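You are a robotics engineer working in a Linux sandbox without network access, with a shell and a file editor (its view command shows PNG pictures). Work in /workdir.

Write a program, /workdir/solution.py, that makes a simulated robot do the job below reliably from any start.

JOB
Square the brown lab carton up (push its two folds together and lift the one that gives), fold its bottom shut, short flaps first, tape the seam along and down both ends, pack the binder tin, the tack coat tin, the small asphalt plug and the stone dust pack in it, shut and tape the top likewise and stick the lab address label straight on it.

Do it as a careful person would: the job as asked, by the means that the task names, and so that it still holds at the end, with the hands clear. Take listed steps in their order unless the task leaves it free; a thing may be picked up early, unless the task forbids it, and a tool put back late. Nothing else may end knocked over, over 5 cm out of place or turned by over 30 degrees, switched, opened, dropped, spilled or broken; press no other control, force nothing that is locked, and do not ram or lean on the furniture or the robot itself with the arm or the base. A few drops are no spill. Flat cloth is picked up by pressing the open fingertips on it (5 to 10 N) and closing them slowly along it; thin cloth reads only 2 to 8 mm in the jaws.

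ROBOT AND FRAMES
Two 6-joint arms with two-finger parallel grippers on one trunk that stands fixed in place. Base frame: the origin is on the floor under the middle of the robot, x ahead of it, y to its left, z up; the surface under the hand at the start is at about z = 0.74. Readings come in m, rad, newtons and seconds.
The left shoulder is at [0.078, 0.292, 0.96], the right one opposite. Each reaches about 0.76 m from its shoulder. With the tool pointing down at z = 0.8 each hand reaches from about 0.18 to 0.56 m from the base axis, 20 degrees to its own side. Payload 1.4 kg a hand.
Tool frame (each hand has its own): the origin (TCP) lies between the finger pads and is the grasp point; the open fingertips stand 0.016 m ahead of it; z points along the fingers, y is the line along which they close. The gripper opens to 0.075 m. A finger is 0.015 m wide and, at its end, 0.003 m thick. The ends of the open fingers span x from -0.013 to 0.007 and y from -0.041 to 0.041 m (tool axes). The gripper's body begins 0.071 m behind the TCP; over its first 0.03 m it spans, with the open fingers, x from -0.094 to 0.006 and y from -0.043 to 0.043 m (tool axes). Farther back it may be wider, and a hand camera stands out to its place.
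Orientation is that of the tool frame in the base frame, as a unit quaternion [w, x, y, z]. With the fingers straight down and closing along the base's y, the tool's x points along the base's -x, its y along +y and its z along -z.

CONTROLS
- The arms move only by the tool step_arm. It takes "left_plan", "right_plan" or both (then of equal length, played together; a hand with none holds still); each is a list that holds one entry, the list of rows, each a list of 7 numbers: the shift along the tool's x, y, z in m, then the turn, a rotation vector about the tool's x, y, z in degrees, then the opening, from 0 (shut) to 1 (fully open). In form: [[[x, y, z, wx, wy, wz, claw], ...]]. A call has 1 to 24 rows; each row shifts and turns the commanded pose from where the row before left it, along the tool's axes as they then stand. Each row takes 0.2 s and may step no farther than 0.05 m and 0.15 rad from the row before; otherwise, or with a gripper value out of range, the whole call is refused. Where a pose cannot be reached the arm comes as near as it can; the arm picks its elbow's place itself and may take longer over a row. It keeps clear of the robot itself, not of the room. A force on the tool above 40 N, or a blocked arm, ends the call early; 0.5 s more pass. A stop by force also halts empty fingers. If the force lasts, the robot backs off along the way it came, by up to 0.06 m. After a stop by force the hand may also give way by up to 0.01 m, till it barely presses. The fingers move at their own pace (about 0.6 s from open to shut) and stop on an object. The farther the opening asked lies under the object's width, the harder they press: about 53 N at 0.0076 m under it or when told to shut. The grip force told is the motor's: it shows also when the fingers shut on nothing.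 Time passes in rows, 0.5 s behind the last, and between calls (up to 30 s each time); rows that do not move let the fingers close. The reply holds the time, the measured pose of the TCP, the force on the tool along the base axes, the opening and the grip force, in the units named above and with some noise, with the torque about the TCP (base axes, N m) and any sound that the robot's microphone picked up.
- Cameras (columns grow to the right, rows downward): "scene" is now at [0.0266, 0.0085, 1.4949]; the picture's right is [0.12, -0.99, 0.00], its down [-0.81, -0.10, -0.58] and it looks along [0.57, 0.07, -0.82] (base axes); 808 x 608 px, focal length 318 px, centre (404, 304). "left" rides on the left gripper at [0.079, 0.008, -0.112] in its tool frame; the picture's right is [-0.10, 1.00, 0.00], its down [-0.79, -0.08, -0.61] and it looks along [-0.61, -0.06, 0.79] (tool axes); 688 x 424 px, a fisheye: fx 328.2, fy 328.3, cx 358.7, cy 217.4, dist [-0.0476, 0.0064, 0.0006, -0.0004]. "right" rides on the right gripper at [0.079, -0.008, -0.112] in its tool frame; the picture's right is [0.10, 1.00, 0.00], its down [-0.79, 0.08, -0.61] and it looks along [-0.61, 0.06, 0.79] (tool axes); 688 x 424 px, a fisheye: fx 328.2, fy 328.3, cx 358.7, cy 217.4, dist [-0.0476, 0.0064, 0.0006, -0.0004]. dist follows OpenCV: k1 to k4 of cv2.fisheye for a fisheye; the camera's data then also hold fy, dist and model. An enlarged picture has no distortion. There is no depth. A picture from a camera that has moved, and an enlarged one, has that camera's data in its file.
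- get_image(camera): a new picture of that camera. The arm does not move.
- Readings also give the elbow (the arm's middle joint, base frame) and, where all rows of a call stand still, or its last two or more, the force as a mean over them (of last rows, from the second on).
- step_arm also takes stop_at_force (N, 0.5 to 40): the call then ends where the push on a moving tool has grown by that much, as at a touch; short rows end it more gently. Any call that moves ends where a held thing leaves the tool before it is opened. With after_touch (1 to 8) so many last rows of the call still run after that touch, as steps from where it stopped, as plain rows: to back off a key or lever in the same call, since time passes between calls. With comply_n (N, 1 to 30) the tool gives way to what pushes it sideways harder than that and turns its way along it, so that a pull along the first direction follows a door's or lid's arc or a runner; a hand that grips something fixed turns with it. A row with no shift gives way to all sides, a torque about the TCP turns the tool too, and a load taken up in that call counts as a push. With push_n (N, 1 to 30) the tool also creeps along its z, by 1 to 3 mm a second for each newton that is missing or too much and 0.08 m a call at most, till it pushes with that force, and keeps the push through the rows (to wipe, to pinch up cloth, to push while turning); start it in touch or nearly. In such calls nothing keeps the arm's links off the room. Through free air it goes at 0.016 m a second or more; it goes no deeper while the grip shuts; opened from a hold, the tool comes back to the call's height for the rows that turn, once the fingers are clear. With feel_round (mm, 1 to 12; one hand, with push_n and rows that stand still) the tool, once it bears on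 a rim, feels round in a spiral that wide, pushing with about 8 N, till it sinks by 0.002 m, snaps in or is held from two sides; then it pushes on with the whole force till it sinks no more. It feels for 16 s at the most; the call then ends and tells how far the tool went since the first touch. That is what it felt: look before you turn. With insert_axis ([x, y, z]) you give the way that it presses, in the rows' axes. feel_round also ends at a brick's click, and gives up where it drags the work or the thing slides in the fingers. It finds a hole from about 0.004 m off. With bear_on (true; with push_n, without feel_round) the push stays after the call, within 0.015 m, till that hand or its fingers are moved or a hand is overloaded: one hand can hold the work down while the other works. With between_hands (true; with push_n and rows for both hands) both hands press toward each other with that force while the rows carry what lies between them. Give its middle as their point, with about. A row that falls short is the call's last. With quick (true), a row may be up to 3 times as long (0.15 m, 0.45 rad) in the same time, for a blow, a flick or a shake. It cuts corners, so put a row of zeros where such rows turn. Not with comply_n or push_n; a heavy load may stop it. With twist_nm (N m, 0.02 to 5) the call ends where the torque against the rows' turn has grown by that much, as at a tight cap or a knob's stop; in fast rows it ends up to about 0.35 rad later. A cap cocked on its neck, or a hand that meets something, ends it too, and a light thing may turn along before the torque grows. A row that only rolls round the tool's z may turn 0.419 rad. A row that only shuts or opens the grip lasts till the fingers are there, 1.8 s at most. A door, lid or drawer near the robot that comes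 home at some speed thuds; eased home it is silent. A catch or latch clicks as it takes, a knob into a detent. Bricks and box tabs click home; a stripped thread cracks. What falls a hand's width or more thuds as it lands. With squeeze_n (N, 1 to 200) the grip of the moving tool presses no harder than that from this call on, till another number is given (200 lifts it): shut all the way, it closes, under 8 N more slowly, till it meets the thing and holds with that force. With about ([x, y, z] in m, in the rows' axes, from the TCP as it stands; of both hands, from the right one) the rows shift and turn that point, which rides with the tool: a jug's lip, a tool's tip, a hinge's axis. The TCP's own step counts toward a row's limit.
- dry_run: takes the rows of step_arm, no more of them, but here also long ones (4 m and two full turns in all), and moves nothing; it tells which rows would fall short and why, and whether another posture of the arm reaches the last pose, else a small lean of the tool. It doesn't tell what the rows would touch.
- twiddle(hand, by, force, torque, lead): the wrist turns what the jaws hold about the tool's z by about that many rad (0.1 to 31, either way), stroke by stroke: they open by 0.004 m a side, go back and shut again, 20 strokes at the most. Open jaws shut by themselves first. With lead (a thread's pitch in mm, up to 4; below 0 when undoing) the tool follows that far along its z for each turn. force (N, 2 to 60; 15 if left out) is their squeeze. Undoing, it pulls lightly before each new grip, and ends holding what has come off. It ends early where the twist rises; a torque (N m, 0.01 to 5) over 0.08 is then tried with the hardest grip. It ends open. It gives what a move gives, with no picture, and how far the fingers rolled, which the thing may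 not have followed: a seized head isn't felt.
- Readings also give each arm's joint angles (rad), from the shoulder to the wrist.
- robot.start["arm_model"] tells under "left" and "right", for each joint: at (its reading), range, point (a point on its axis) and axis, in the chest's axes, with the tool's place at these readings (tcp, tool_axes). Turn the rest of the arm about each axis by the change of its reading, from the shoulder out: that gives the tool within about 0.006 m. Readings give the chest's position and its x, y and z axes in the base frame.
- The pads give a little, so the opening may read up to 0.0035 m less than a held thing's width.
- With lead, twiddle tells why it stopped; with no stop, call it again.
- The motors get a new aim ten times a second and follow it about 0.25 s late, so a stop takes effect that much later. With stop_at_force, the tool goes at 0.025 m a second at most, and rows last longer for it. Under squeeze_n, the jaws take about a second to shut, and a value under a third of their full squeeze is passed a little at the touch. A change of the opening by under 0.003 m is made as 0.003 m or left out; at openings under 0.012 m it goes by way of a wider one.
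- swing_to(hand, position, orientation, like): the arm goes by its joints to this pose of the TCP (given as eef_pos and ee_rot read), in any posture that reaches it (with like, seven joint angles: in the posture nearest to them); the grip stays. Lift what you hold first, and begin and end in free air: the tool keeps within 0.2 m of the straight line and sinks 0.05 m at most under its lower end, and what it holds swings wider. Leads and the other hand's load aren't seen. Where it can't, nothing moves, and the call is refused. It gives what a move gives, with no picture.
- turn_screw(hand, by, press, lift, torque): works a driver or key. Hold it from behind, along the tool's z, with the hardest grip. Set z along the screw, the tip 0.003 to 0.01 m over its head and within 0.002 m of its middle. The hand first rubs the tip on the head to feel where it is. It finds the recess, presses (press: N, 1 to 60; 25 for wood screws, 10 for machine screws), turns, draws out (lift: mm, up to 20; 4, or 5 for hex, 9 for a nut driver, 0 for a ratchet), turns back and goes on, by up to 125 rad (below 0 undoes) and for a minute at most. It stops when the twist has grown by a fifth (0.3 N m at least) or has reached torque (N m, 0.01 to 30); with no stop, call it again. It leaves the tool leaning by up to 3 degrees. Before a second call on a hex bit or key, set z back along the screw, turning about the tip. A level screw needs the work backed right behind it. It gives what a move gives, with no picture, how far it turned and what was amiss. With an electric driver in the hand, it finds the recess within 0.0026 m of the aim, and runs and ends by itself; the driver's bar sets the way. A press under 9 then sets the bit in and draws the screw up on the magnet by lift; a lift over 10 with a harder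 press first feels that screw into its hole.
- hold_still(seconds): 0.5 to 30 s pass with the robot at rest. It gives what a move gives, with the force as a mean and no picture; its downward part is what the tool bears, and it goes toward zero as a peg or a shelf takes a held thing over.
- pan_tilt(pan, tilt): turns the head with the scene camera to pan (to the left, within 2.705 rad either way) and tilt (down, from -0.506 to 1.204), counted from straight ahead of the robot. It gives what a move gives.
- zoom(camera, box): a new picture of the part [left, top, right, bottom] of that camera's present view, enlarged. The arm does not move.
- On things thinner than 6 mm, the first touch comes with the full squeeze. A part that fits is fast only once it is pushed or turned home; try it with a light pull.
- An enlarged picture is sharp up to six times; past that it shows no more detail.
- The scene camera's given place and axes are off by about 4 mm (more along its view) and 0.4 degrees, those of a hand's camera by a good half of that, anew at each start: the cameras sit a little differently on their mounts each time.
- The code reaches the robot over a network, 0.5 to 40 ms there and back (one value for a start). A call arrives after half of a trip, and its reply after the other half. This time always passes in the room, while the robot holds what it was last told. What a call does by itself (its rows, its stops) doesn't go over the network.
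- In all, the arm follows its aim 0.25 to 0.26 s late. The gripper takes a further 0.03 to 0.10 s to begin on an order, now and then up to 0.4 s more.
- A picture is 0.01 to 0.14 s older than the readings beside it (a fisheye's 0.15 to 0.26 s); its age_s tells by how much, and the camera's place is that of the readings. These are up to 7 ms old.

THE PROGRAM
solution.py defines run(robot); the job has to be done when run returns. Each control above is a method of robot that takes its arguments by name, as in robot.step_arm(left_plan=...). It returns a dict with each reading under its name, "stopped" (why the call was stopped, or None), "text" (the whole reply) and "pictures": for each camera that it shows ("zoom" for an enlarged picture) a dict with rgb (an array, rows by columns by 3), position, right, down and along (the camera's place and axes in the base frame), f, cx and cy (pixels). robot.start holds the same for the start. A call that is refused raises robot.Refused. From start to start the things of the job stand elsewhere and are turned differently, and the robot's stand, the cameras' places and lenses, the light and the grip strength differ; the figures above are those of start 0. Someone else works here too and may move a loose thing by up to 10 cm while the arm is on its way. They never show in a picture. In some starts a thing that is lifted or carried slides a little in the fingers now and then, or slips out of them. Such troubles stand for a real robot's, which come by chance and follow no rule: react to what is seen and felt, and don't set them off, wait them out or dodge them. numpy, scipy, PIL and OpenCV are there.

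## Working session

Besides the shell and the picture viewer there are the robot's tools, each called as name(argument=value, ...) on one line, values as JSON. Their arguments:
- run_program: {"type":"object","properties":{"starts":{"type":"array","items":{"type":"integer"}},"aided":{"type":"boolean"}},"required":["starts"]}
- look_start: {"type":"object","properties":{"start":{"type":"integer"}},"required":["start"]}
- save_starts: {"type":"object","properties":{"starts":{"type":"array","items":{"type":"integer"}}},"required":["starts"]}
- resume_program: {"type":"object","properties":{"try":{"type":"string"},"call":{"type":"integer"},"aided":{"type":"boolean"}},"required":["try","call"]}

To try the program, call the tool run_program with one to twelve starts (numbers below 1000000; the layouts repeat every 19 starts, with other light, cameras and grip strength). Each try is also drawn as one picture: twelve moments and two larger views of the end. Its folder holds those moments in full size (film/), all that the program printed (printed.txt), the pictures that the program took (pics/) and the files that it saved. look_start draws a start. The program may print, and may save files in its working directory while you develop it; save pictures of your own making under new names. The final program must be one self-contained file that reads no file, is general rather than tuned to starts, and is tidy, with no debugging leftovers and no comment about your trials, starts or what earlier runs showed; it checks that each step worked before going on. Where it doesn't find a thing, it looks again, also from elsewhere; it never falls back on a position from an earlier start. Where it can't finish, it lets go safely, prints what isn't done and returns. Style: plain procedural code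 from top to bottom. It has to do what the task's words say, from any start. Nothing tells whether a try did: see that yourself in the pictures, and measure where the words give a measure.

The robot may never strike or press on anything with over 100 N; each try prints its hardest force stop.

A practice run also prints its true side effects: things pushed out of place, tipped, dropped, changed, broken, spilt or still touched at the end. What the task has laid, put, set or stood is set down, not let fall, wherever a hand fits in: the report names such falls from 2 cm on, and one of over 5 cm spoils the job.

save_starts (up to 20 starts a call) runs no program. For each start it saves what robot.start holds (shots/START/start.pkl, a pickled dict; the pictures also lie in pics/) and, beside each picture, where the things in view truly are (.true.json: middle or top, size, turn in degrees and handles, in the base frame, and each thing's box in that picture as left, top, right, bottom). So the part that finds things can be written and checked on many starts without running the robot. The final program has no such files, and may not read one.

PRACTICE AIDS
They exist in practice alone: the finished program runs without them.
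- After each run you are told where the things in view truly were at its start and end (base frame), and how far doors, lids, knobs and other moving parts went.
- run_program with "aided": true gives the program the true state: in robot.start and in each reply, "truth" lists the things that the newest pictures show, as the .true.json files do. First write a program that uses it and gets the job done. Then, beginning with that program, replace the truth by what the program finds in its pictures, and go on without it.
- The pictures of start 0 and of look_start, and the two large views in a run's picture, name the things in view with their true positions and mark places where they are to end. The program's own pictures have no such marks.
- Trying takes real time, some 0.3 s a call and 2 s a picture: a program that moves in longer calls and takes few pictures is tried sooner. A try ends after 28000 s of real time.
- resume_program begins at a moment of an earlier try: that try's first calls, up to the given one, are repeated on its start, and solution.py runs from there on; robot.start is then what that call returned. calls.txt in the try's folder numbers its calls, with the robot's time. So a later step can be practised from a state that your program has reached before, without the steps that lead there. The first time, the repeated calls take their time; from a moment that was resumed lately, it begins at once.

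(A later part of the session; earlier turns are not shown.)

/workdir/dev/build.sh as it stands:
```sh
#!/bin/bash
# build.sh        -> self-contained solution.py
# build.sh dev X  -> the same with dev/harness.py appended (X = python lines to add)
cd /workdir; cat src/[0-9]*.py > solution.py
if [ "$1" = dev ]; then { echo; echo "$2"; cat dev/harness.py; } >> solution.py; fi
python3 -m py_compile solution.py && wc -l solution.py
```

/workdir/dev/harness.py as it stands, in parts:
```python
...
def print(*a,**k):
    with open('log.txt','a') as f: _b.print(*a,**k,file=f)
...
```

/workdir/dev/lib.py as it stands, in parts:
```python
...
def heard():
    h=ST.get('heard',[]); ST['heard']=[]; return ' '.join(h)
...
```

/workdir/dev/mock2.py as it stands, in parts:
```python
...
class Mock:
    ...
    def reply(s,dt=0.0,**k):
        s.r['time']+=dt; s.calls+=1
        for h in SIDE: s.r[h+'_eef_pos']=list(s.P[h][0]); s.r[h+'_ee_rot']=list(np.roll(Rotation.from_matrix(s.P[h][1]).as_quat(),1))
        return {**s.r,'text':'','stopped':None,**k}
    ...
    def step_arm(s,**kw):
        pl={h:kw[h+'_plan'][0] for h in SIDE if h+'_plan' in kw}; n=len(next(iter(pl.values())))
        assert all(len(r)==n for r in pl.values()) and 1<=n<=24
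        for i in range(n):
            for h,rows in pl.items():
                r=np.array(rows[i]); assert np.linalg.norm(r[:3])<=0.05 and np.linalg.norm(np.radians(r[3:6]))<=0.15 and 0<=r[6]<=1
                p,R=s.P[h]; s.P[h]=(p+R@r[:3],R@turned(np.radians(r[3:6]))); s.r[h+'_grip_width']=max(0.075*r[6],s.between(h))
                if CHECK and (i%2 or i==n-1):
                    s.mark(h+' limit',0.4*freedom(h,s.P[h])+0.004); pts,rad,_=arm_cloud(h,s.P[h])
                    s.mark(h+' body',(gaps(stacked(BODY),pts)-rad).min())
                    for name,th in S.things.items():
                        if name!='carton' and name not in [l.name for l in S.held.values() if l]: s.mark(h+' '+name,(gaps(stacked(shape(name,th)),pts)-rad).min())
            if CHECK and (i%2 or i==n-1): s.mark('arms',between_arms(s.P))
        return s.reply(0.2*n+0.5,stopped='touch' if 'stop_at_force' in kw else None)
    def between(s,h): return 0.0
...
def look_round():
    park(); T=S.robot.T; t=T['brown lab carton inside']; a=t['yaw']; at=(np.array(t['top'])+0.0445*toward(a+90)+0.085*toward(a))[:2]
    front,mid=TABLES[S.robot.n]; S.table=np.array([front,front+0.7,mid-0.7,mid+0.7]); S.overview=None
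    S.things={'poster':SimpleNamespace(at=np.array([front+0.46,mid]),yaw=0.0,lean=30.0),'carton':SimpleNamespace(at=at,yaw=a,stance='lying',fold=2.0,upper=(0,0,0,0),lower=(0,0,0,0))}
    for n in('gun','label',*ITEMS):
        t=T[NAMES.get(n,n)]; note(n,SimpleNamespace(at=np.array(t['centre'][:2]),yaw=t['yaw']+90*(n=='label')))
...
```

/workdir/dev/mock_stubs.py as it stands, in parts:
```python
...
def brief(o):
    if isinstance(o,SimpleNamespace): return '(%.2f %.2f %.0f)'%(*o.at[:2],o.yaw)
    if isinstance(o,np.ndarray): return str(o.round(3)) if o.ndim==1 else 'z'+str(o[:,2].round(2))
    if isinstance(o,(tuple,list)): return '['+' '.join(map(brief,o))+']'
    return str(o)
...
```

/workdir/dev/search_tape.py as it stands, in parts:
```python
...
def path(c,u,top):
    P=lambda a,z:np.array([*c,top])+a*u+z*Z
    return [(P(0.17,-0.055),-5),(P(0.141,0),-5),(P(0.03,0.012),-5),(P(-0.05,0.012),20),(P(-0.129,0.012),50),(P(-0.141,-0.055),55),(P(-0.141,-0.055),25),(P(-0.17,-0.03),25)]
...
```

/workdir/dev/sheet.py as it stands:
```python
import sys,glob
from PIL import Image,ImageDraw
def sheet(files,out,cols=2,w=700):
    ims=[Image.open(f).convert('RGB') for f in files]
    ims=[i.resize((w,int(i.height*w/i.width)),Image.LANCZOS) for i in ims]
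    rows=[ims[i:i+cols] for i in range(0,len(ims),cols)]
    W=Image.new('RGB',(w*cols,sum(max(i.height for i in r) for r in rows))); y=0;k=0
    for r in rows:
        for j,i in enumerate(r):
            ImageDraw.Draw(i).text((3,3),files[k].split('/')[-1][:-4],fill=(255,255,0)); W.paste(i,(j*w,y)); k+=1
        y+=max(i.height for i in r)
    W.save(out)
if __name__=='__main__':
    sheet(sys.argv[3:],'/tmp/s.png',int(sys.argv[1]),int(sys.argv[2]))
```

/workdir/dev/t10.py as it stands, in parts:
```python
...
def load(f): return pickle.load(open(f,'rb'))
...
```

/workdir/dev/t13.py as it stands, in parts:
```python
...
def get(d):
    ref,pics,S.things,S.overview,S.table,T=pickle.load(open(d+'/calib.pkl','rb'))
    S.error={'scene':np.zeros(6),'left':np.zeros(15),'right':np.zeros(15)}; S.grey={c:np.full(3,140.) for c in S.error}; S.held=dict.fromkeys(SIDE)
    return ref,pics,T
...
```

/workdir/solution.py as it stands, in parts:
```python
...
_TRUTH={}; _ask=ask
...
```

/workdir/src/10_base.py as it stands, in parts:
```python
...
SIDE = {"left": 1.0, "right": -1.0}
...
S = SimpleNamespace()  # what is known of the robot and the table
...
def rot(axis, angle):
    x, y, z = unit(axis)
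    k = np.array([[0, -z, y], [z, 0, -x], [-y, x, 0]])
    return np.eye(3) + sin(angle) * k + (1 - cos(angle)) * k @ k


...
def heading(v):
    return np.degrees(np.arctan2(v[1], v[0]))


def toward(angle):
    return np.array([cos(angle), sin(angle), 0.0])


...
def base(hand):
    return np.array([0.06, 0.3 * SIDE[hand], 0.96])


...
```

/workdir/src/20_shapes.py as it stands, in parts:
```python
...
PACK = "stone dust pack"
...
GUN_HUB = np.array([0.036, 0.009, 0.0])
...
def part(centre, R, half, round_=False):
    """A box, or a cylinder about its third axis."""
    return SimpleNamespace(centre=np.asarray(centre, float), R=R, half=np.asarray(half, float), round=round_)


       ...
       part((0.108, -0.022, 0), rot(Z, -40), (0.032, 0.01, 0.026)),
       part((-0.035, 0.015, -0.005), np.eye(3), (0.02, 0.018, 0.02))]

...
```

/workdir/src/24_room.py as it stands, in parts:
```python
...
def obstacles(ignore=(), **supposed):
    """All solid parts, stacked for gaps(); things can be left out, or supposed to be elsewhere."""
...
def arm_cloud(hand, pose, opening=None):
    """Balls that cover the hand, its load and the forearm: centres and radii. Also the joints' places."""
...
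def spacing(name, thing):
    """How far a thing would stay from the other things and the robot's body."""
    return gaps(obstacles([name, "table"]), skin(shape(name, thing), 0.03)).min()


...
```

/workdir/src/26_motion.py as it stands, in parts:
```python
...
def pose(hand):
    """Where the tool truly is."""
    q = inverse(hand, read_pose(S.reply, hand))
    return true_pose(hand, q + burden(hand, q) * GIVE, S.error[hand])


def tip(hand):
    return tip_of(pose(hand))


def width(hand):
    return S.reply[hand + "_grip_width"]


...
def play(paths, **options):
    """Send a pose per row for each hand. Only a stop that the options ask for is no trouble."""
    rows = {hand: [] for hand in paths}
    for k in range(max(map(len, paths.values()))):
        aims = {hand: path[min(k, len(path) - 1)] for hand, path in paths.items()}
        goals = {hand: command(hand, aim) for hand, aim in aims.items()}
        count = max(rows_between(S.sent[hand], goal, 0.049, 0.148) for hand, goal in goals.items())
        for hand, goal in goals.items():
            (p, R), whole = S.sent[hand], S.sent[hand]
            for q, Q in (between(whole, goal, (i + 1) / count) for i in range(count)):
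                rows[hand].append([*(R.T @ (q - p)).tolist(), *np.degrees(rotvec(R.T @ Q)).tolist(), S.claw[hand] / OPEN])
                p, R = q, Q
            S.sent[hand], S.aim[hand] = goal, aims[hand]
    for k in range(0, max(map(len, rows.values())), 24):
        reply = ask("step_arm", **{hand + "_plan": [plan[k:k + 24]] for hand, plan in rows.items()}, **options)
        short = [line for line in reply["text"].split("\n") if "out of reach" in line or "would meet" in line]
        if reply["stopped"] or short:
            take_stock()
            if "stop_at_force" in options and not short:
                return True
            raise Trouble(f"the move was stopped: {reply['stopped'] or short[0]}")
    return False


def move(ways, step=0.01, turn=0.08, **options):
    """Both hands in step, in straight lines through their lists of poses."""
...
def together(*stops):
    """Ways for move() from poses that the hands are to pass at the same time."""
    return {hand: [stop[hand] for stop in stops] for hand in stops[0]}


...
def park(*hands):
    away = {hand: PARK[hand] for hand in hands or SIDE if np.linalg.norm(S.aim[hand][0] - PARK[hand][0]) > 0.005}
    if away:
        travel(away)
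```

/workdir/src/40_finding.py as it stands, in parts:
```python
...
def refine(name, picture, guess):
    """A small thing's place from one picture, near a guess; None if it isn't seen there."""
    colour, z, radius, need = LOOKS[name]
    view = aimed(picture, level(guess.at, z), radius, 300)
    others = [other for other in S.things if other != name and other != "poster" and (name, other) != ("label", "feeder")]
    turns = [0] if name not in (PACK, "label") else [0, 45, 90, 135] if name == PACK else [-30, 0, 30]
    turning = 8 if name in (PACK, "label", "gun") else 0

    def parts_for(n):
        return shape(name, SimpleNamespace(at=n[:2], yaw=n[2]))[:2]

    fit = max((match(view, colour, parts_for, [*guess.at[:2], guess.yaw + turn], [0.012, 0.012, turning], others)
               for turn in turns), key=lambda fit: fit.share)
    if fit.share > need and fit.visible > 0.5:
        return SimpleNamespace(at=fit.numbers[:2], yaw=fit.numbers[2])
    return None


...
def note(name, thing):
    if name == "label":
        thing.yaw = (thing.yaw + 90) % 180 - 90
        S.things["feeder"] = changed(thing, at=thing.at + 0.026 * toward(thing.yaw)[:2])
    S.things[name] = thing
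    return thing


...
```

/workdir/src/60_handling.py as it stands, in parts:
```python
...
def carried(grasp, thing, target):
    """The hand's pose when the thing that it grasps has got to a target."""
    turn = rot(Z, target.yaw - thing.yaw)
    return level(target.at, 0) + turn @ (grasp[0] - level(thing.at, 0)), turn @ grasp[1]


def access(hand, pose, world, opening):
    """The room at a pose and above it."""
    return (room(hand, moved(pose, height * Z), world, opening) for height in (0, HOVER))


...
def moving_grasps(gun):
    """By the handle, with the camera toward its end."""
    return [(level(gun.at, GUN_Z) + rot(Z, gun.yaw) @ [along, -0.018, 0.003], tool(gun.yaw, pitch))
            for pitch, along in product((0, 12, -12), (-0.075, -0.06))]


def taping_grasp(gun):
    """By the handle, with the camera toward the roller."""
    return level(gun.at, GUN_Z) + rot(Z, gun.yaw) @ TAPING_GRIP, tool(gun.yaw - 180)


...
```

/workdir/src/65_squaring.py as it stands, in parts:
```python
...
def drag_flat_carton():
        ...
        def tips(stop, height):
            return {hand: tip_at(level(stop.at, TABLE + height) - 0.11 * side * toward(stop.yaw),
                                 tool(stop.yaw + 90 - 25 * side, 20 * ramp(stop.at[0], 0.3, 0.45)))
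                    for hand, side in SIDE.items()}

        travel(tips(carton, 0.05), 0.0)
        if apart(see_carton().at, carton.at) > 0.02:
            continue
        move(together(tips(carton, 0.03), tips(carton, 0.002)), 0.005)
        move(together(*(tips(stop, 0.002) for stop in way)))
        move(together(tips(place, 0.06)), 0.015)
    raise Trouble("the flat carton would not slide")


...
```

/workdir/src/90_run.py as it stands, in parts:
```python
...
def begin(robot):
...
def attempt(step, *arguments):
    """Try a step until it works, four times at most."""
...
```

```bash
cd /workdir; echo "STEPS=[(w,globals()[f.__name__],*a) for w,f,*a in STEPS]" >> dev/mock_stubs.py; python3 dev/mock2.py -v 9
```

```text
look_round cpu 0.1 sim 5
calibrate cpu 1.1 sim 38
find_things cpu 0.0 sim 0
   choose put the gun down -9 [(0.40 -0.47 83) [[ 0.395 -0.302  0.772] z[ 0.2   0.04 -0.98]]]
              if x > front + 0.075 and y > right + 0.075], True)
              ^^^^^^^^^^^^^^^^^^^^^^^^^^^^^^^^^^^^^^^^^^^^^^^^^^
  File "/workdir/src/60_handling.py", line 133, in move_gun
    target, grasp = choose(product(targets, grasps[:3]), measures, "put the gun down", enough)
                    ~~~~~~^^^^^^^^^^^^^^^^^^^^^^^^^^^^^^^^^^^^^^^^^^^^^^^^^^^^^^^^^^^^^^^^^^^^
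  File "<string>", line 30, in choose
Trouble: no room to put the gun down

== 9: t=44 calls=26 pics=22 cpu=1.9 
```

```bash
cd /workdir; cat > /tmp/d.py <<'E'
import sys; sys.argv=['x','-q']; __name__='m'
exec(open('/workdir/dev/mock2.py').read())
M=Mock(9); M.n=9; begin(M); look_round(); print(S.table)
gun=S.things['gun']; here=obstacles()
for g in moving_grasps(gun): print([round(a,3) for a in access('right',g,here,0.05)])
g=moving_grasps(gun)[0]
for reach,az,turn in product((0.34,0.42,0.46),(-43,-35,-27,-19),(95,80)):
    t=SimpleNamespace(at=(base("right") + reach * toward(az))[:2], yaw=az + turn); there=obstacles(gun=t)
    print(reach,az,turn,(t.at+(rot(Z,t.yaw)@GUN_HUB)[:2]),np.array([spacing('gun',t),*access('right',carried(g,gun,t),there,0.05),*access('right',taping_grasp(t),there,0.05)]))
E
python3 /tmp/d.py
```

```text
[ 0.265  0.965 -0.65   0.75 ]
[np.float64(-0.001), np.float64(0.043)]
[np.float64(-0.013), np.float64(0.042)]
[np.float64(-0.001), np.float64(0.042)]
[np.float64(-0.009), np.float64(0.042)]
[np.float64(-0.006), np.float64(0.042)]
[np.float64(-0.015), np.float64(0.041)]
0.34 -43 95 [ 0.324 -0.498] [ 0.132 -0.001  0.043 -0.009  0.042]
0.34 -43 80 [ 0.332 -0.503] [ 0.134 -0.001  0.043 -0.009  0.042]
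0.34 -35 95 [ 0.349 -0.459] [ 0.15  -0.001  0.043 -0.009  0.042]
0.34 -35 80 [ 0.358 -0.463] [ 0.145 -0.001  0.043 -0.009  0.042]
0.34 -27 95 [ 0.368 -0.418] [ 0.169 -0.001  0.043 -0.009  0.042]
0.34 -27 80 [ 0.377 -0.42 ] [ 0.161 -0.001  0.043 -0.009  0.042]
0.34 -19 95 [ 0.381 -0.374] [ 0.112 -0.001  0.043 -0.009  0.042]
0.34 -19 80 [ 0.391 -0.375] [ 0.138 -0.001  0.043 -0.009  0.042]
0.42 -43 95 [ 0.382 -0.553] [ 0.204 -0.001  0.043 -0.009  0.042]
0.42 -43 80 [ 0.391 -0.558] [ 0.214 -0.001  0.043 -0.009  0.042]
0.42 -35 95 [ 0.414 -0.505] [ 0.187 -0.001  0.043 -0.009  0.042]
0.42 -35 80 [ 0.423 -0.509] [ 0.187 -0.001  0.043 -0.009  0.042]
0.42 -27 95 [ 0.439 -0.454] [ 0.15  -0.001  0.043 -0.009  0.042]
0.42 -27 80 [ 0.449 -0.457] [ 0.135 -0.001  0.043 -0.009  0.042]
0.42 -19 95 [ 0.457 -0.4  ] [ 0.141 -0.001  0.043 -0.009  0.042]
0.42 -19 80 [ 0.467 -0.401] [ 0.109 -0.001  0.043 -0.009  0.042]
0.46 -43 95 [ 0.411 -0.58 ] [ 0.238 -0.001  0.043 -0.009  0.042]
0.46 -43 80 [ 0.42  -0.585] [ 0.252 -0.001  0.043 -0.009  0.042]
0.46 -35 95 [ 0.447 -0.528] [ 0.172 -0.001  0.043 -0.009  0.042]
0.46 -35 80 [ 0.456 -0.532] [ 0.179 -0.001  0.043 -0.009  0.042]
0.46 -27 95 [ 0.475 -0.472] [ 0.121 -0.001  0.043 -0.009  0.042]
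0.46 -27 80 [ 0.484 -0.475] [ 0.113 -0.001  0.043 -0.009  0.042]
0.46 -19 95 [ 0.495 -0.413] [ 0.102 -0.001  0.043 -0.009  0.042]
0.46 -19 80 [ 0.505 -0.414] [ 0.072 -0.001  0.043 -0.009  0.042]
```

```bash
cd /workdir; ls runs/039_start9 runs/052_start9; python3 dev/sheet.py 2 700 runs/039_start9/a.png runs/039_start9/b2.png runs/052_start9/a.png runs/052_start9/b.png
```

```text
runs/039_start9:
a.pkl
a.png
b.pkl
b.png
b2.pkl
b2.png
c.pkl
c.png
calls.txt
cmdlog.pkl
film
film.png
pics
printed.txt
solution.py

runs/052_start9:
a.pkl
a.png
b.pkl
b.png
c.pkl
c.png
calls.txt
cmdlog.pkl
d.pkl
d.png
e.pkl
e.png
film
film.png
pics
printed.txt
solution.py
```

View /tmp/s.png

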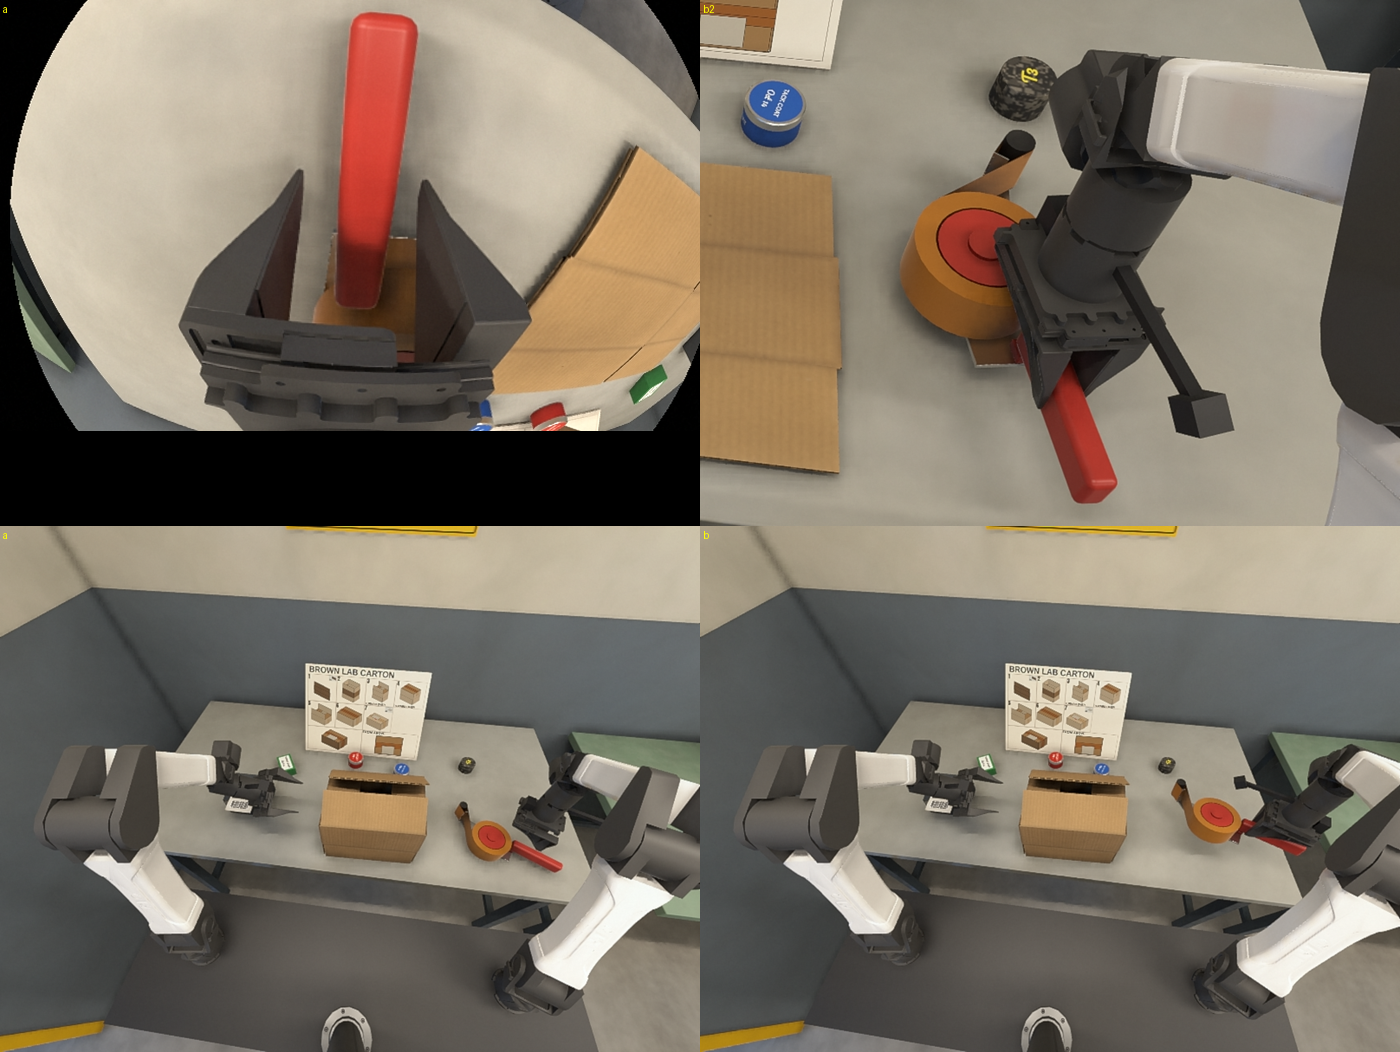

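```bash
cd /workdir; python3 - <<'E'
def sub(f,a,b):
    s=open(f).read(); assert s.count(a)==1,(f,a,s.count(a)); open(f,'w').write(s.replace(a,b))
sub('src/20_shapes.py','part((-0.035, 0.015, -0.005), np.eye(3), (0.02, 0.018, 0.02))]','part((-0.03, 0, -0.028), np.eye(3), (0.025, 0.033, 0.001))]')
sub('src/40_finding.py','fit.visible > 0.5:','fit.visible > (0.2 if name == "gun" else 0.5):')
E
cat > dev/sub.py <<'E'
def sub(f,a,b,n=1):
    import glob
    f=glob.glob('/workdir/src/%s*'%f)[0] if f[0].isdigit() else '/workdir/'+f
    s=open(f).read(); assert s.count(a)==n,(f,a,s.count(a)); open(f,'w').write(s.replace(a,b))
E
python3 dev/mock2.py -v 9
```

```text
look_round cpu 0.1 sim 5
calibrate cpu 1.0 sim 38
find_things cpu 0.0 sim 0
   choose put the gun down 14 [(0.37 -0.59 37) [[ 0.395 -0.302  0.772] z[ 0.2   0.04 -0.98]]]
stage_gun cpu 0.2 sim 22
   choose open the carton 53 (0.38 -0.10 -90)
   choose open the carton 53 (0.38 -0.10 -90)
   choose open the carton 53 (0.38 -0.10 -90)
   choose open the carton 53 (0.38 -0.10 -90)
  File "<string>", line 39, in attempt
  File "/workdir/src/65_squaring.py", line 110, in square_carton
    drag_flat_carton()
    ~~~~~~~~~~~~~~~~^^
  File "/workdir/src/65_squaring.py", line 48, in drag_flat_carton
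    raise Trouble("the flat carton would not slide")
Trouble: the flat carton would not slide

== 9: t=136 calls=63 pics=33 cpu=2.3 take_gun/take right gun -10; move_gun/put_down right gun -8
```

```bash
cd /workdir; python3 - <<'E'
import sys; sys.path.insert(0,'dev')
from sub import sub
sub('65','''        move(together(tips(place, 0.06)), 0.015)
''','''        move(together(tips(note("carton", place), 0.06)), 0.015)
''')
sub('dev/mock2.py',"pts,rad,_=arm_cloud(h,s.P[h])","pts,rad,_=arm_cloud(h,s.P[h],s.r[h+'_grip_width']+0.008*(s.between(h)>0))")
E
python3 dev/mock2.py -v 9
```

```text
look_round cpu 0.1 sim 5
calibrate cpu 1.0 sim 38
find_things cpu 0.0 sim 0
   choose put the gun down 14 [(0.37 -0.59 37) [[ 0.395 -0.302  0.772] z[ 0.2   0.04 -0.98]]]
stage_gun cpu 0.2 sim 22
   choose open the carton 53 (0.38 -0.10 -90)
   choose open the carton 53 (0.38 -0.10 -90)
square_carton cpu 0.7 sim 90
   choose carry the carton 21 [(0.37 -0.08 -90) [[0 0.015] 62 44]]
turn_carton on flaps cpu 2.9 sim 24
   choose put the carton 152 (0.39 -0.12 -90)
   choose carry the carton 24 [(0.39 -0.12 -90) [[0 0.0] 30 44]]
   choose put the carton 152 (0.39 -0.12 -90)
fold_flaps cpu 0.9 sim 103
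   choose put the carton 152 (0.39 -0.12 -90)
   choose tape the left wall 39 85
tape_seam cpu 1.3 sim 121
   choose carry the carton 16 [(0.39 -0.10 -90) [[0 0] 62 44]]
   choose carry the carton 13 [(0.39 -0.12 -90) [[-0.015 0.03] 62 50]]
turn_carton upright cpu 1.1 sim 55
   choose put the carton 152 (0.39 -0.12 -90)
fold_flaps cpu 0.6 sim 88
   choose put the carton 152 (0.39 -0.12 -90)
   choose tape the left wall 13 77
tape_seam cpu 1.0 sim 120
== 9: t=673 calls=252 pics=50 cpu=9.9 take_gun/take right gun -0; move_gun/put_down right gun 1; tape_seam arms -16; tape_seam/roll arms -21; tape_seam/put_down right gun 2
```

```bash
cd /workdir; head -5 runs/073_start21/calls.txt | cut -c1-200; tail -3 runs/073_start21/calls.txt | cut -c1-200; python3 - <<'E'
import pickle
d=pickle.load(open('/workdir/runs/069_start9/b.pkl','rb'))
for t in d['truth']: print({k:v for k,v in t.items() if k not in('box',)})
E
```

```text
1 1.2 s pan_tilt
2 1.9 s swing_to
3 2.6 s swing_to
4 4.8 s step_arm
5 4.8 s get_image
54 50.0 s get_image
55 55.5 s step_arm
56 56.4 s step_arm
{'name': 'brown lab carton', 'centre': [0.469, -0.097, 0.792], 'size': [0.25, 0.101, 0.004], 'yaw': -98.0, 'tilt': 90, 'foot_top_z': [0.742, 0.843]}
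{'name': 'binder tin', 'centre': [0.692, 0.063, 0.758], 'size': [0.055, 0.055, 0.036], 'yaw': -178.0, 'tilt': 0, 'foot_top_z': [0.74, 0.776]}
{'name': 'tack coat tin', 'centre': [0.658, -0.103, 0.758], 'size': [0.055, 0.055, 0.036], 'yaw': 163.0, 'tilt': 0, 'foot_top_z': [0.74, 0.776]}
{'name': 'small asphalt plug', 'centre': [0.718, -0.337, 0.759], 'size': [0.051, 0.051, 0.038], 'yaw': -10.0, 'tilt': 0, 'foot_top_z': [0.74, 0.778]}
{'name': 'stone dust pack', 'centre': [0.635, 0.306, 0.757], 'size': [0.075, 0.05, 0.034], 'yaw': -151.0, 'tilt': 0, 'foot_top_z': [0.74, 0.774]}
{'name': 'lab address label', 'centre': [0.455, 0.38, 0.815], 'size': [0.076, 0.114, 0.0], 'yaw': -90.0, 'tilt': 0, 'foot_top_z': [0.814, 0.816]}
{'name': 'brown lab carton right top flap', 'centre': [0.365, -0.213, 0.882], 'handles': [[0.365, -0.213, 0.917]], 'moves': 'turns', 'axis': [-0.99, 0.11, 0.0], 'pivot': [0.365, -0.213, 0.839], 'now': 0.0, 'shut_open': [90.0, 0.0]}
{'name': 'red tape gun', 'centre': [0.431, -0.478, 0.769], 'size': [0.307, 0.125, 0.058], 'yaw': 59.0, 'tilt': 0, 'foot_top_z': [0.74, 0.798], 'handles': [[0.398, -0.567, 0.769]]}
{'name': 'brown lab carton right wall', 'centre': [0.365, -0.213, 0.792], 'moves': 'turns', 'axis': [0.0, 0.0, -1.0], 'pivot': [0.45, -0.221, 0.792], 'now': 88.3, 'shut_open': [90.0, 0.0]}
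{'name': 'label feeder', 'centre': [0.481, 0.38, 0.777], 'size': [0.12, 0.118, 0.075], 'yaw': -90.0, 'tilt': 0, 'foot_top_z': [0.74, 0.815]}
{'name': 'brown lab carton back top flap', 'centre': [0.296, -0.078, 0.886], 'handles': [[0.297, -0.078, 0.921]], 'moves': 'turns', 'axis': [0.14, 0.99, 0.0], 'pivot': [0.296, -0.078, 0.843], 'now': 0.5, 'shut_open': [90.0, 0.0]}
{'name': 'brown lab carton right bottom flap', 'centre': [0.37, -0.171, 0.754], 'handles': [[0.4, -0.14, 0.761]], 'moves': 'turns', 'axis': [0.99, -0.11, 0.0], 'pivot': [0.365, -0.213, 0.746], 'now': 101.0, 'shut_open': [90.0, 0.0]}
{'name': 'brown lab carton front top flap', 'centre': [0.468, -0.097, 0.886], 'handles': [[0.468, -0.097, 0.921]], 'moves': 'turns', 'axis': [-0.14, -0.99, 0.0], 'pivot': [0.469, -0.097, 0.843], 'now': 0.8, 'shut_open': [90.0, 0.0]}
{'name': 'brown lab carton back wall', 'centre': [0.296, -0.078, 0.792], 'moves': 'turns', 'axis': [0.0, 0.0, -1.0], 'pivot': [0.281, -0.202, 0.792], 'now': 91.7, 'shut_open': [90.0, 0.0]}
{'name': 'brown lab carton left top flap', 'centre': [0.399, 0.037, 0.882], 'handles': [[0.399, 0.036, 0.917]], 'moves': 'turns', 'axis': [0.99, -0.11, 0.0], 'pivot': [0.399, 0.038, 0.839], 'now': 1.4, 'shut_open': [90.0, 0.0]}
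{'name': 'brown lab carton back bottom flap', 'centre': [0.339, -0.084, 0.742], 'handles': [[0.368, -0.129, 0.743]], 'moves': 'turns', 'axis': [-0.14, -0.99, 0.0], 'pivot': [0.296, -0.078, 0.742], 'now': 90.6, 'shut_open': [90.0, 0.0]}
```

```bash
cd /workdir; cat > dev/harness.py <<'E'
import pickle as _pickle, time as _time, os as _os, sys as _sys, builtins as _b, traceback as _tb
np.set_printoptions(precision=3,suppress=True,linewidth=220)
_G=globals(); TRACE=_G.get('TRACE',()); RESUME=_G.get('RESUME'); LAST=_G.get('LAST',99); ONLY=_G.get('ONLY')
_N=[0]; _TRUTH={}
def print(*a,**k):
    with open('log.txt','a') as f: _b.print('%d %.0f'%(_N[0],S.reply['time']),*a,**k,file=f)
_solve=solve_errors
def solve_errors(reference,pictures):
    _pickle.dump((reference,pictures,S.things,S.overview,S.table,_TRUTH),open('calib.pkl','wb'))
    r=_solve(reference,pictures); print('solved',len(r[2]),(r[0]['scene']*1000).round(1),*[(np.degrees(r[0][h][:6]).round(1),(r[0][h][6:]*1000).round(0)) for h in SIDE])
    return r
_ask=ask
def ask(control,**kw):
    r=_ask(control,**kw); _N[0]+=1
    for t in r.get('truth') or []: _TRUTH[t['name']]=dict(t,n=_N[0])
    h=[l for l in r['text'].split('\n') if l.startswith('heard')]
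    if any('thud' in l for l in h): print('  !!',*h)
    if r.get('stopped') and 'stop_at_force' not in kw: print('  !! stopped',r['stopped'])
    return r
def _t(n,age=3):
    t=_TRUTH.get(n); return t if t and t['n']>=_N[0]-age else None
def _carton():
    g=lambda n:_t(('brown lab carton '+n).strip()); l,r,f,b=g('left wall'),g('right wall'),g(''),g('back wall'); s=''; c=yaw=None
    if l and r:
        l,r=np.array(l['centre']),np.array(r['centre']); c=(l+r)/2; yaw=heading(r-l)
    elif f and b: c=(np.array(f['centre'])+b['centre'])/2; yaw=f['yaw']
    elif f and (l or r):
        w=l or r; yaw=f['yaw']; c=np.array(w['centre'])+(1 if l else -1)*0.127*toward(yaw)
    a=lambda n:'%.0f'%g(n)['now'] if g(n) else '-'
    s='wall %s bot %s top %s'%(a('left wall') if g('left wall') else a('right wall'),*[','.join(a(f'{n} {e} flap') for n in('left','right','back','front')) for e in('bottom','top')])
    return c,yaw,s
_NAME={'gun':'red tape gun','label':'lab address label','feeder':'label feeder'}
def _err(name,th):
    t=_t(_NAME.get(name,name))
    if not t or not th: return '%s %s'%(name,None if not th else th.at.round(3))
    return '%s err %s %s'%(name,((th.at-t['centre'][:2])*1000).round(1),'%.1f'%((th.yaw-t['yaw']-90*(name=='label')+90)%180-90) if name in('gun','label',PACK) else '')
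_match=match; _M=[None]
def match(*a,**k):
    _M[0]=_match(*a,**k); return _M[0]
_see=see_carton
def see_carton(*a,**k):
    try: th=_see(*a,**k)
    except Trouble: print('  see_carton failed',_M[0],_carton()); raise
    c,yaw,s=_carton()
    print('  carton',th.stance,th.at.round(3),'%.1f fold %.1f'%(th.yaw,th.fold),'share %.2f'%_M[0].share,*(('err',((th.at-c[:2])*1000).round(1),'%.1f'%((th.yaw-yaw+90)%180-90)) if c is not None else ()),s); return th
_refine=refine
def refine(name,picture,guess):
    th=_refine(name,picture,guess)
    if picture is not S.overview: print('  seen',picture.camera,_err(name,th),'share %.2f vis %.2f'%(_M[0].share,_M[0].visible))
    return th
_choose=choose
def brief(o):
    if isinstance(o,SimpleNamespace): return '(%.2f %.2f %.0f)'%(*o.at[:2],o.yaw)
    if isinstance(o,np.ndarray): return str(o.round(3)) if o.ndim==1 else 'z'+str(o[:,2].round(2))
    if isinstance(o,(tuple,list)): return '['+' '.join(map(brief,o))+']'
    return str(o)
def choose(options,measure,what,*a):
    o=_choose(options,measure,what,*a); print('  choose',what,brief(o),'%.0f'%(1000*min(measure(o)))); return o
_play=play
def play(paths,**k):
    r=_play(paths,**k); st=[f for f in _tb.extract_stack() if f.name in TRACE]
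    if st and not any(f.name in('travel','park') for f in _tb.extract_stack()):
        ask('get_image',camera='scene'); c,yaw,s=_carton(); o=''
        for h in paths:
            p,R=pose(h); o+=' %s tip %s off %s F %s w %.3f'%(h[0],tip(h),((p-S.aim[h][0])*1000).round(0),np.round(S.reply[h+'_force']),width(h))
            if S.held[h] and (t:=_t(_NAME.get(S.held[h].name,S.held[h].name))): o+=' %s %s y%s t%s'%(S.held[h].name[:3],t['centre'],t['yaw'],t['tilt'])
        print('   ',st[-1].name[:6],st[-1].lineno,o,'|',None if c is None else c.round(3),None if yaw is None else round(yaw,1),s,S.heard[-30:].replace('heard: ',''))
    return r
def _state(): return {k:v for k,v in vars(S).items() if k not in('robot','reply')}
def run(robot):
    first=0
    if RESUME:
        vars(S).update(_pickle.load(open('/workdir/runs/%s/ckpt%d.pkl'%RESUME,'rb'))); S.robot,S.reply=robot,robot.start; first=RESUME[1]; _N[0]=S.calls
        S.unsure=set(SIDE)
    else: begin(robot)
    steps=list(enumerate(STEPS))[first:LAST+1] if not ONLY else [(n,STEPS[n] if isinstance(n,int) else n) for n in ONLY if not isinstance(n,int) or n>=first]
    for k,(number,(what,step,*arguments)) in enumerate(steps):
        number=number if isinstance(number,int) else 50+k
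        S.calls=_N[0]; _pickle.dump(_state(),open('ckpt%d.pkl'%number,'wb')); print('== step',number,what,'cpu %.0f'%_time.process_time())
        try: ok=attempt(_G[step.__name__] if not isinstance(step,str) else _G[step],*arguments)
        except Exception: print(_tb.format_exc()); _b.print('CRASH in',what); return
        if not ok: print('FAILED',what); _b.print('FAILED',what); return
    S.calls=_N[0]; _pickle.dump(_state(),open('ckpt%d.pkl'%(number+1),'wb')); print('== end')
    park(); ask('get_image',camera='scene'); print(_carton())
E
dev/build.sh dev "LAST=8; TRACE=('drag_flat_carton','break_folds','bend_open','carry_carton','fold_short_flaps','fold_long_flap','tape_seam')"
```

```text
1804 solution.py
```

run_program(starts=[9,2], aided=true)

```text
start 9: the program ran to its end; ended at 864 s after 518 calls; force stops 0; side effects: none; picture: runs/074_start9/film.png
truly, at the start (base frame, m): binder tin middle [0.692, 0.063, 0.758], turned -178.0 degrees; brown lab carton inside top [0.415, 0.135, 0.828], turned -90.0 degrees; tack coat tin middle [0.658, -0.103, 0.758], turned 163.0 degrees; small asphalt plug middle [0.718, -0.337, 0.759], turned -10.0 degrees; stone dust pack middle [0.635, 0.306, 0.757], turned -151.0 degrees; lab address label middle [0.455, 0.38, 0.815], turned -90.0 degrees; brown lab carton back bottom flap middle [0.366, -0.035, 0.752], turned to 0.0 degrees (shut 90.0, open 0.0); brown lab carton back wall middle [0.46, -0.035, 0.752], turned to 178.0 degrees (shut 90.0, open 0.0); brown lab carton left bottom flap middle [0.37, 0.175, 0.749], turned to 0.0 degrees (shut 90.0, open 0.0); brown lab carton front bottom flap middle [0.366, 0.135, 0.742], turned to 0.0 degrees (shut 90.0, open 0.0); brown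 lab carton left wall middle [0.46, 0.175, 0.749], turned to 2.0 degrees (shut 90.0, open 0.0); label feeder middle [0.481, 0.38, 0.777], turned -90.0 degrees; brown lab carton back top flap middle [0.554, -0.035, 0.752], turned to 0.0 degrees (shut 90.0, open 0.0); red tape gun middle [0.466, -0.271, 0.769], turned 10.0 degrees; brown lab carton left top flap middle [0.55, 0.175, 0.749], turned to 0.0 degrees (shut 90.0, open 0.0); brown lab carton front top flap middle [0.554, 0.135, 0.742], turned to 0.0 degrees (shut 90.0, open 0.0)
truly, at the end (base frame, m): brown lab carton middle [0.377, -0.184, 0.742], turned -99.0 degrees; binder tin middle [0.692, 0.063, 0.758], turned -178.0 degrees; brown lab carton inside top [0.333, -0.178, 0.828], turned -99.0 degrees; tack coat tin middle [0.658, -0.103, 0.758], turned 163.0 degrees; small asphalt plug middle [0.718, -0.337, 0.759], turned -10.0 degrees; stone dust pack middle [0.635, 0.306, 0.757], turned -151.0 degrees; lab address label middle [0.455, 0.38, 0.815], turned -90.0 degrees; brown lab carton right bottom flap middle [0.266, -0.314, 0.826], turned to 0.0 degrees (shut 90.0, open 0.0); brown lab carton right wall middle [0.355, -0.327, 0.827], turned to 78.1 degrees (shut 90.0, open 0.0); red tape gun middle [0.371, -0.594, 0.769], turned 36.0 degrees; brown lab carton back bottom flap middle [0.279, -0.205, 0.912], turned to 0.1 degrees (shut 90.0, open 0.0); brown lab carton right top flap middle [0.444, -0.34, 0.826], turned to 0.0 degrees (shut 90.0, open 0.0); brown lab carton back wall middle [0.371, -0.219, 0.912], turned to 101.9 degrees (shut 90.0, open 0.0); brown lab carton back top flap middle [0.464, -0.233, 0.912], turned to -0.1 degrees (shut 90.0, open 0.0); label feeder middle [0.481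, 0.38, 0.777], turned -90.0 degrees
truly, parts that move: brown lab carton back bottom flap turns from 90 (shut) to 0 (open) degrees: 0 at the start, 0 to 0.1 on the way, 0.1 at the end; brown lab carton back wall turns from 90 (shut) to 0 (open) degrees: 178 at the start, 50.2 to 178 on the way, 101.9 at the end; brown lab carton left bottom flap turns from 90 (shut) to 0 (open) degrees: 0 at the start, 0 to 0 on the way, -0 at the end; brown lab carton front bottom flap turns from 90 (shut) to 0 (open) degrees: 0 at the start, 0 to 0.1 on the way, 0.1 at the end; brown lab carton left wall turns from 90 (shut) to 0 (open) degrees: 2 at the start, 2 to 129.8 on the way, 78.1 at the end; brown lab carton back top flap turns from 90 (shut) to 0 (open) degrees: 0 at the start, -0.2 to 0 on the way, -0.1 at the end; brown lab carton left top flap turns from 90 (shut) to 0 (open) degrees: 0 at the start, 0 to 3 on the way, 1.3 at the end; brown lab carton front top flap turns from 90 (shut) to 0 (open) degrees: 0 at the start, 0 to 0 on the way, 0 at the end
FAILED square the carton up

start 2: the program ran to its end; ended at 243 s after 230 calls; force stops 1, the hardest at 40 N; side effects: none; picture: runs/074_start2/film.png
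truly, at the start (base frame, m): binder tin middle [0.487, 0.138, 0.758], turned 17.0 degrees; brown lab carton inside top [0.265, 0.185, 0.828], turned -90.0 degrees; tack coat tin middle [0.569, -0.209, 0.758], turned -170.0 degrees; small asphalt plug middle [0.502, 0.033, 0.759], turned -97.0 degrees; stone dust pack middle [0.525, 0.234, 0.757], turned -141.0 degrees; lab address label middle [0.305, 0.43, 0.815], turned -90.0 degrees; red tape gun middle [0.316, -0.221, 0.769], turned 10.0 degrees; brown lab carton left wall middle [0.31, 0.225, 0.749], turned to 2.0 degrees (shut 90.0, open 0.0); brown lab carton left bottom flap middle [0.22, 0.225, 0.749], turned to 0.0 degrees (shut 90.0, open 0.0); label feeder middle [0.331, 0.43, 0.777], turned -90.0 degrees; brown lab carton front bottom flap middle [0.216, 0.185, 0.742], turned to 0.0 degrees (shut 90.0, open 0.0); brown lab carton left top flap middle [0.4, 0.225, 0.749], turned to 0.0 degrees (shut 90.0, open 0.0); brown lab carton front top flap middle [0.404, 0.185, 0.742], turned to 0.0 degrees (shut 90.0, open 0.0); brown lab carton back wall middle [0.31, 0.015, 0.752], turned to 178.0 degrees (shut 90.0, open 0.0); brown lab carton back bottom flap middle [0.216, 0.015, 0.752], turned to 0.0 degrees (shut 90.0, open 0.0); brown lab carton back top flap middle [0.404, 0.015, 0.752], turned to 0.0 degrees (shut 90.0, open 0.0)
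truly, at the end (base frame, m): brown lab carton middle [0.346, -0.018, 0.768], turned -97.0 degrees; binder tin middle [0.487, 0.138, 0.758], turned 17.0 degrees; brown lab carton inside top [0.3, -0.03, 0.852], turned -97.0 degrees; tack coat tin middle [0.569, -0.209, 0.758], turned -170.0 degrees; small asphalt plug middle [0.502, 0.033, 0.759], turned -97.0 degrees; stone dust pack middle [0.525, 0.234, 0.757], turned -141.0 degrees; lab address label middle [0.305, 0.43, 0.815], turned -90.0 degrees; label feeder middle [0.331, 0.43, 0.777], turned -90.0 degrees; red tape gun middle [0.41, -0.535, 0.769], turned 45.0 degrees; brown lab carton right bottom flap middle [0.23, -0.212, 0.75], turned to 0.4 degrees (shut 90.0, open 0.0); brown lab carton back bottom flap middle [0.231, -0.174, 0.787], turned to 0.0 degrees (shut 90.0, open 0.0); brown lab carton right wall middle [0.32, -0.224, 0.75], turned to 17.4 degrees (shut 90.0, open 0.0); brown lab carton back wall middle [0.324, -0.186, 0.787], turned to 162.6 degrees (shut 90.0, open 0.0)
truly, parts that move: brown lab carton left wall turns from 90 (shut) to 0 (open) degrees: 2 at the start, 2 to 80.3 on the way, 79.2 at the end; brown lab carton left bottom flap turns from 90 (shut) to 0 (open) degrees: 0 at the start, 0 to 0 on the way, 0 at the end; brown lab carton front bottom flap turns from 90 (shut) to 0 (open) degrees: 0 at the start, 0 to 0.1 on the way, 0.1 at the end; brown lab carton left top flap turns from 90 (shut) to 0 (open) degrees: 0 at the start, 0 to 0 on the way, 0 at the end; brown lab carton front top flap turns from 90 (shut) to 0 (open) degrees: 0 at the start, 0 to 0.1 on the way, 0.1 at the end; brown lab carton back wall turns from 90 (shut) to 0 (open) degrees: 178 at the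 start, 99.7 to 178 on the way, 162.6 at the end; brown lab carton back bottom flap turns from 90 (shut) to 0 (open) degrees: 0 at the start, 0 to 0 on the way, 0 at the end; brown lab carton back top flap turns from 90 (shut) to 0 (open) degrees: 0 at the start, 0 to 0 on the way, 0 at the end
FAILED square the carton up
```

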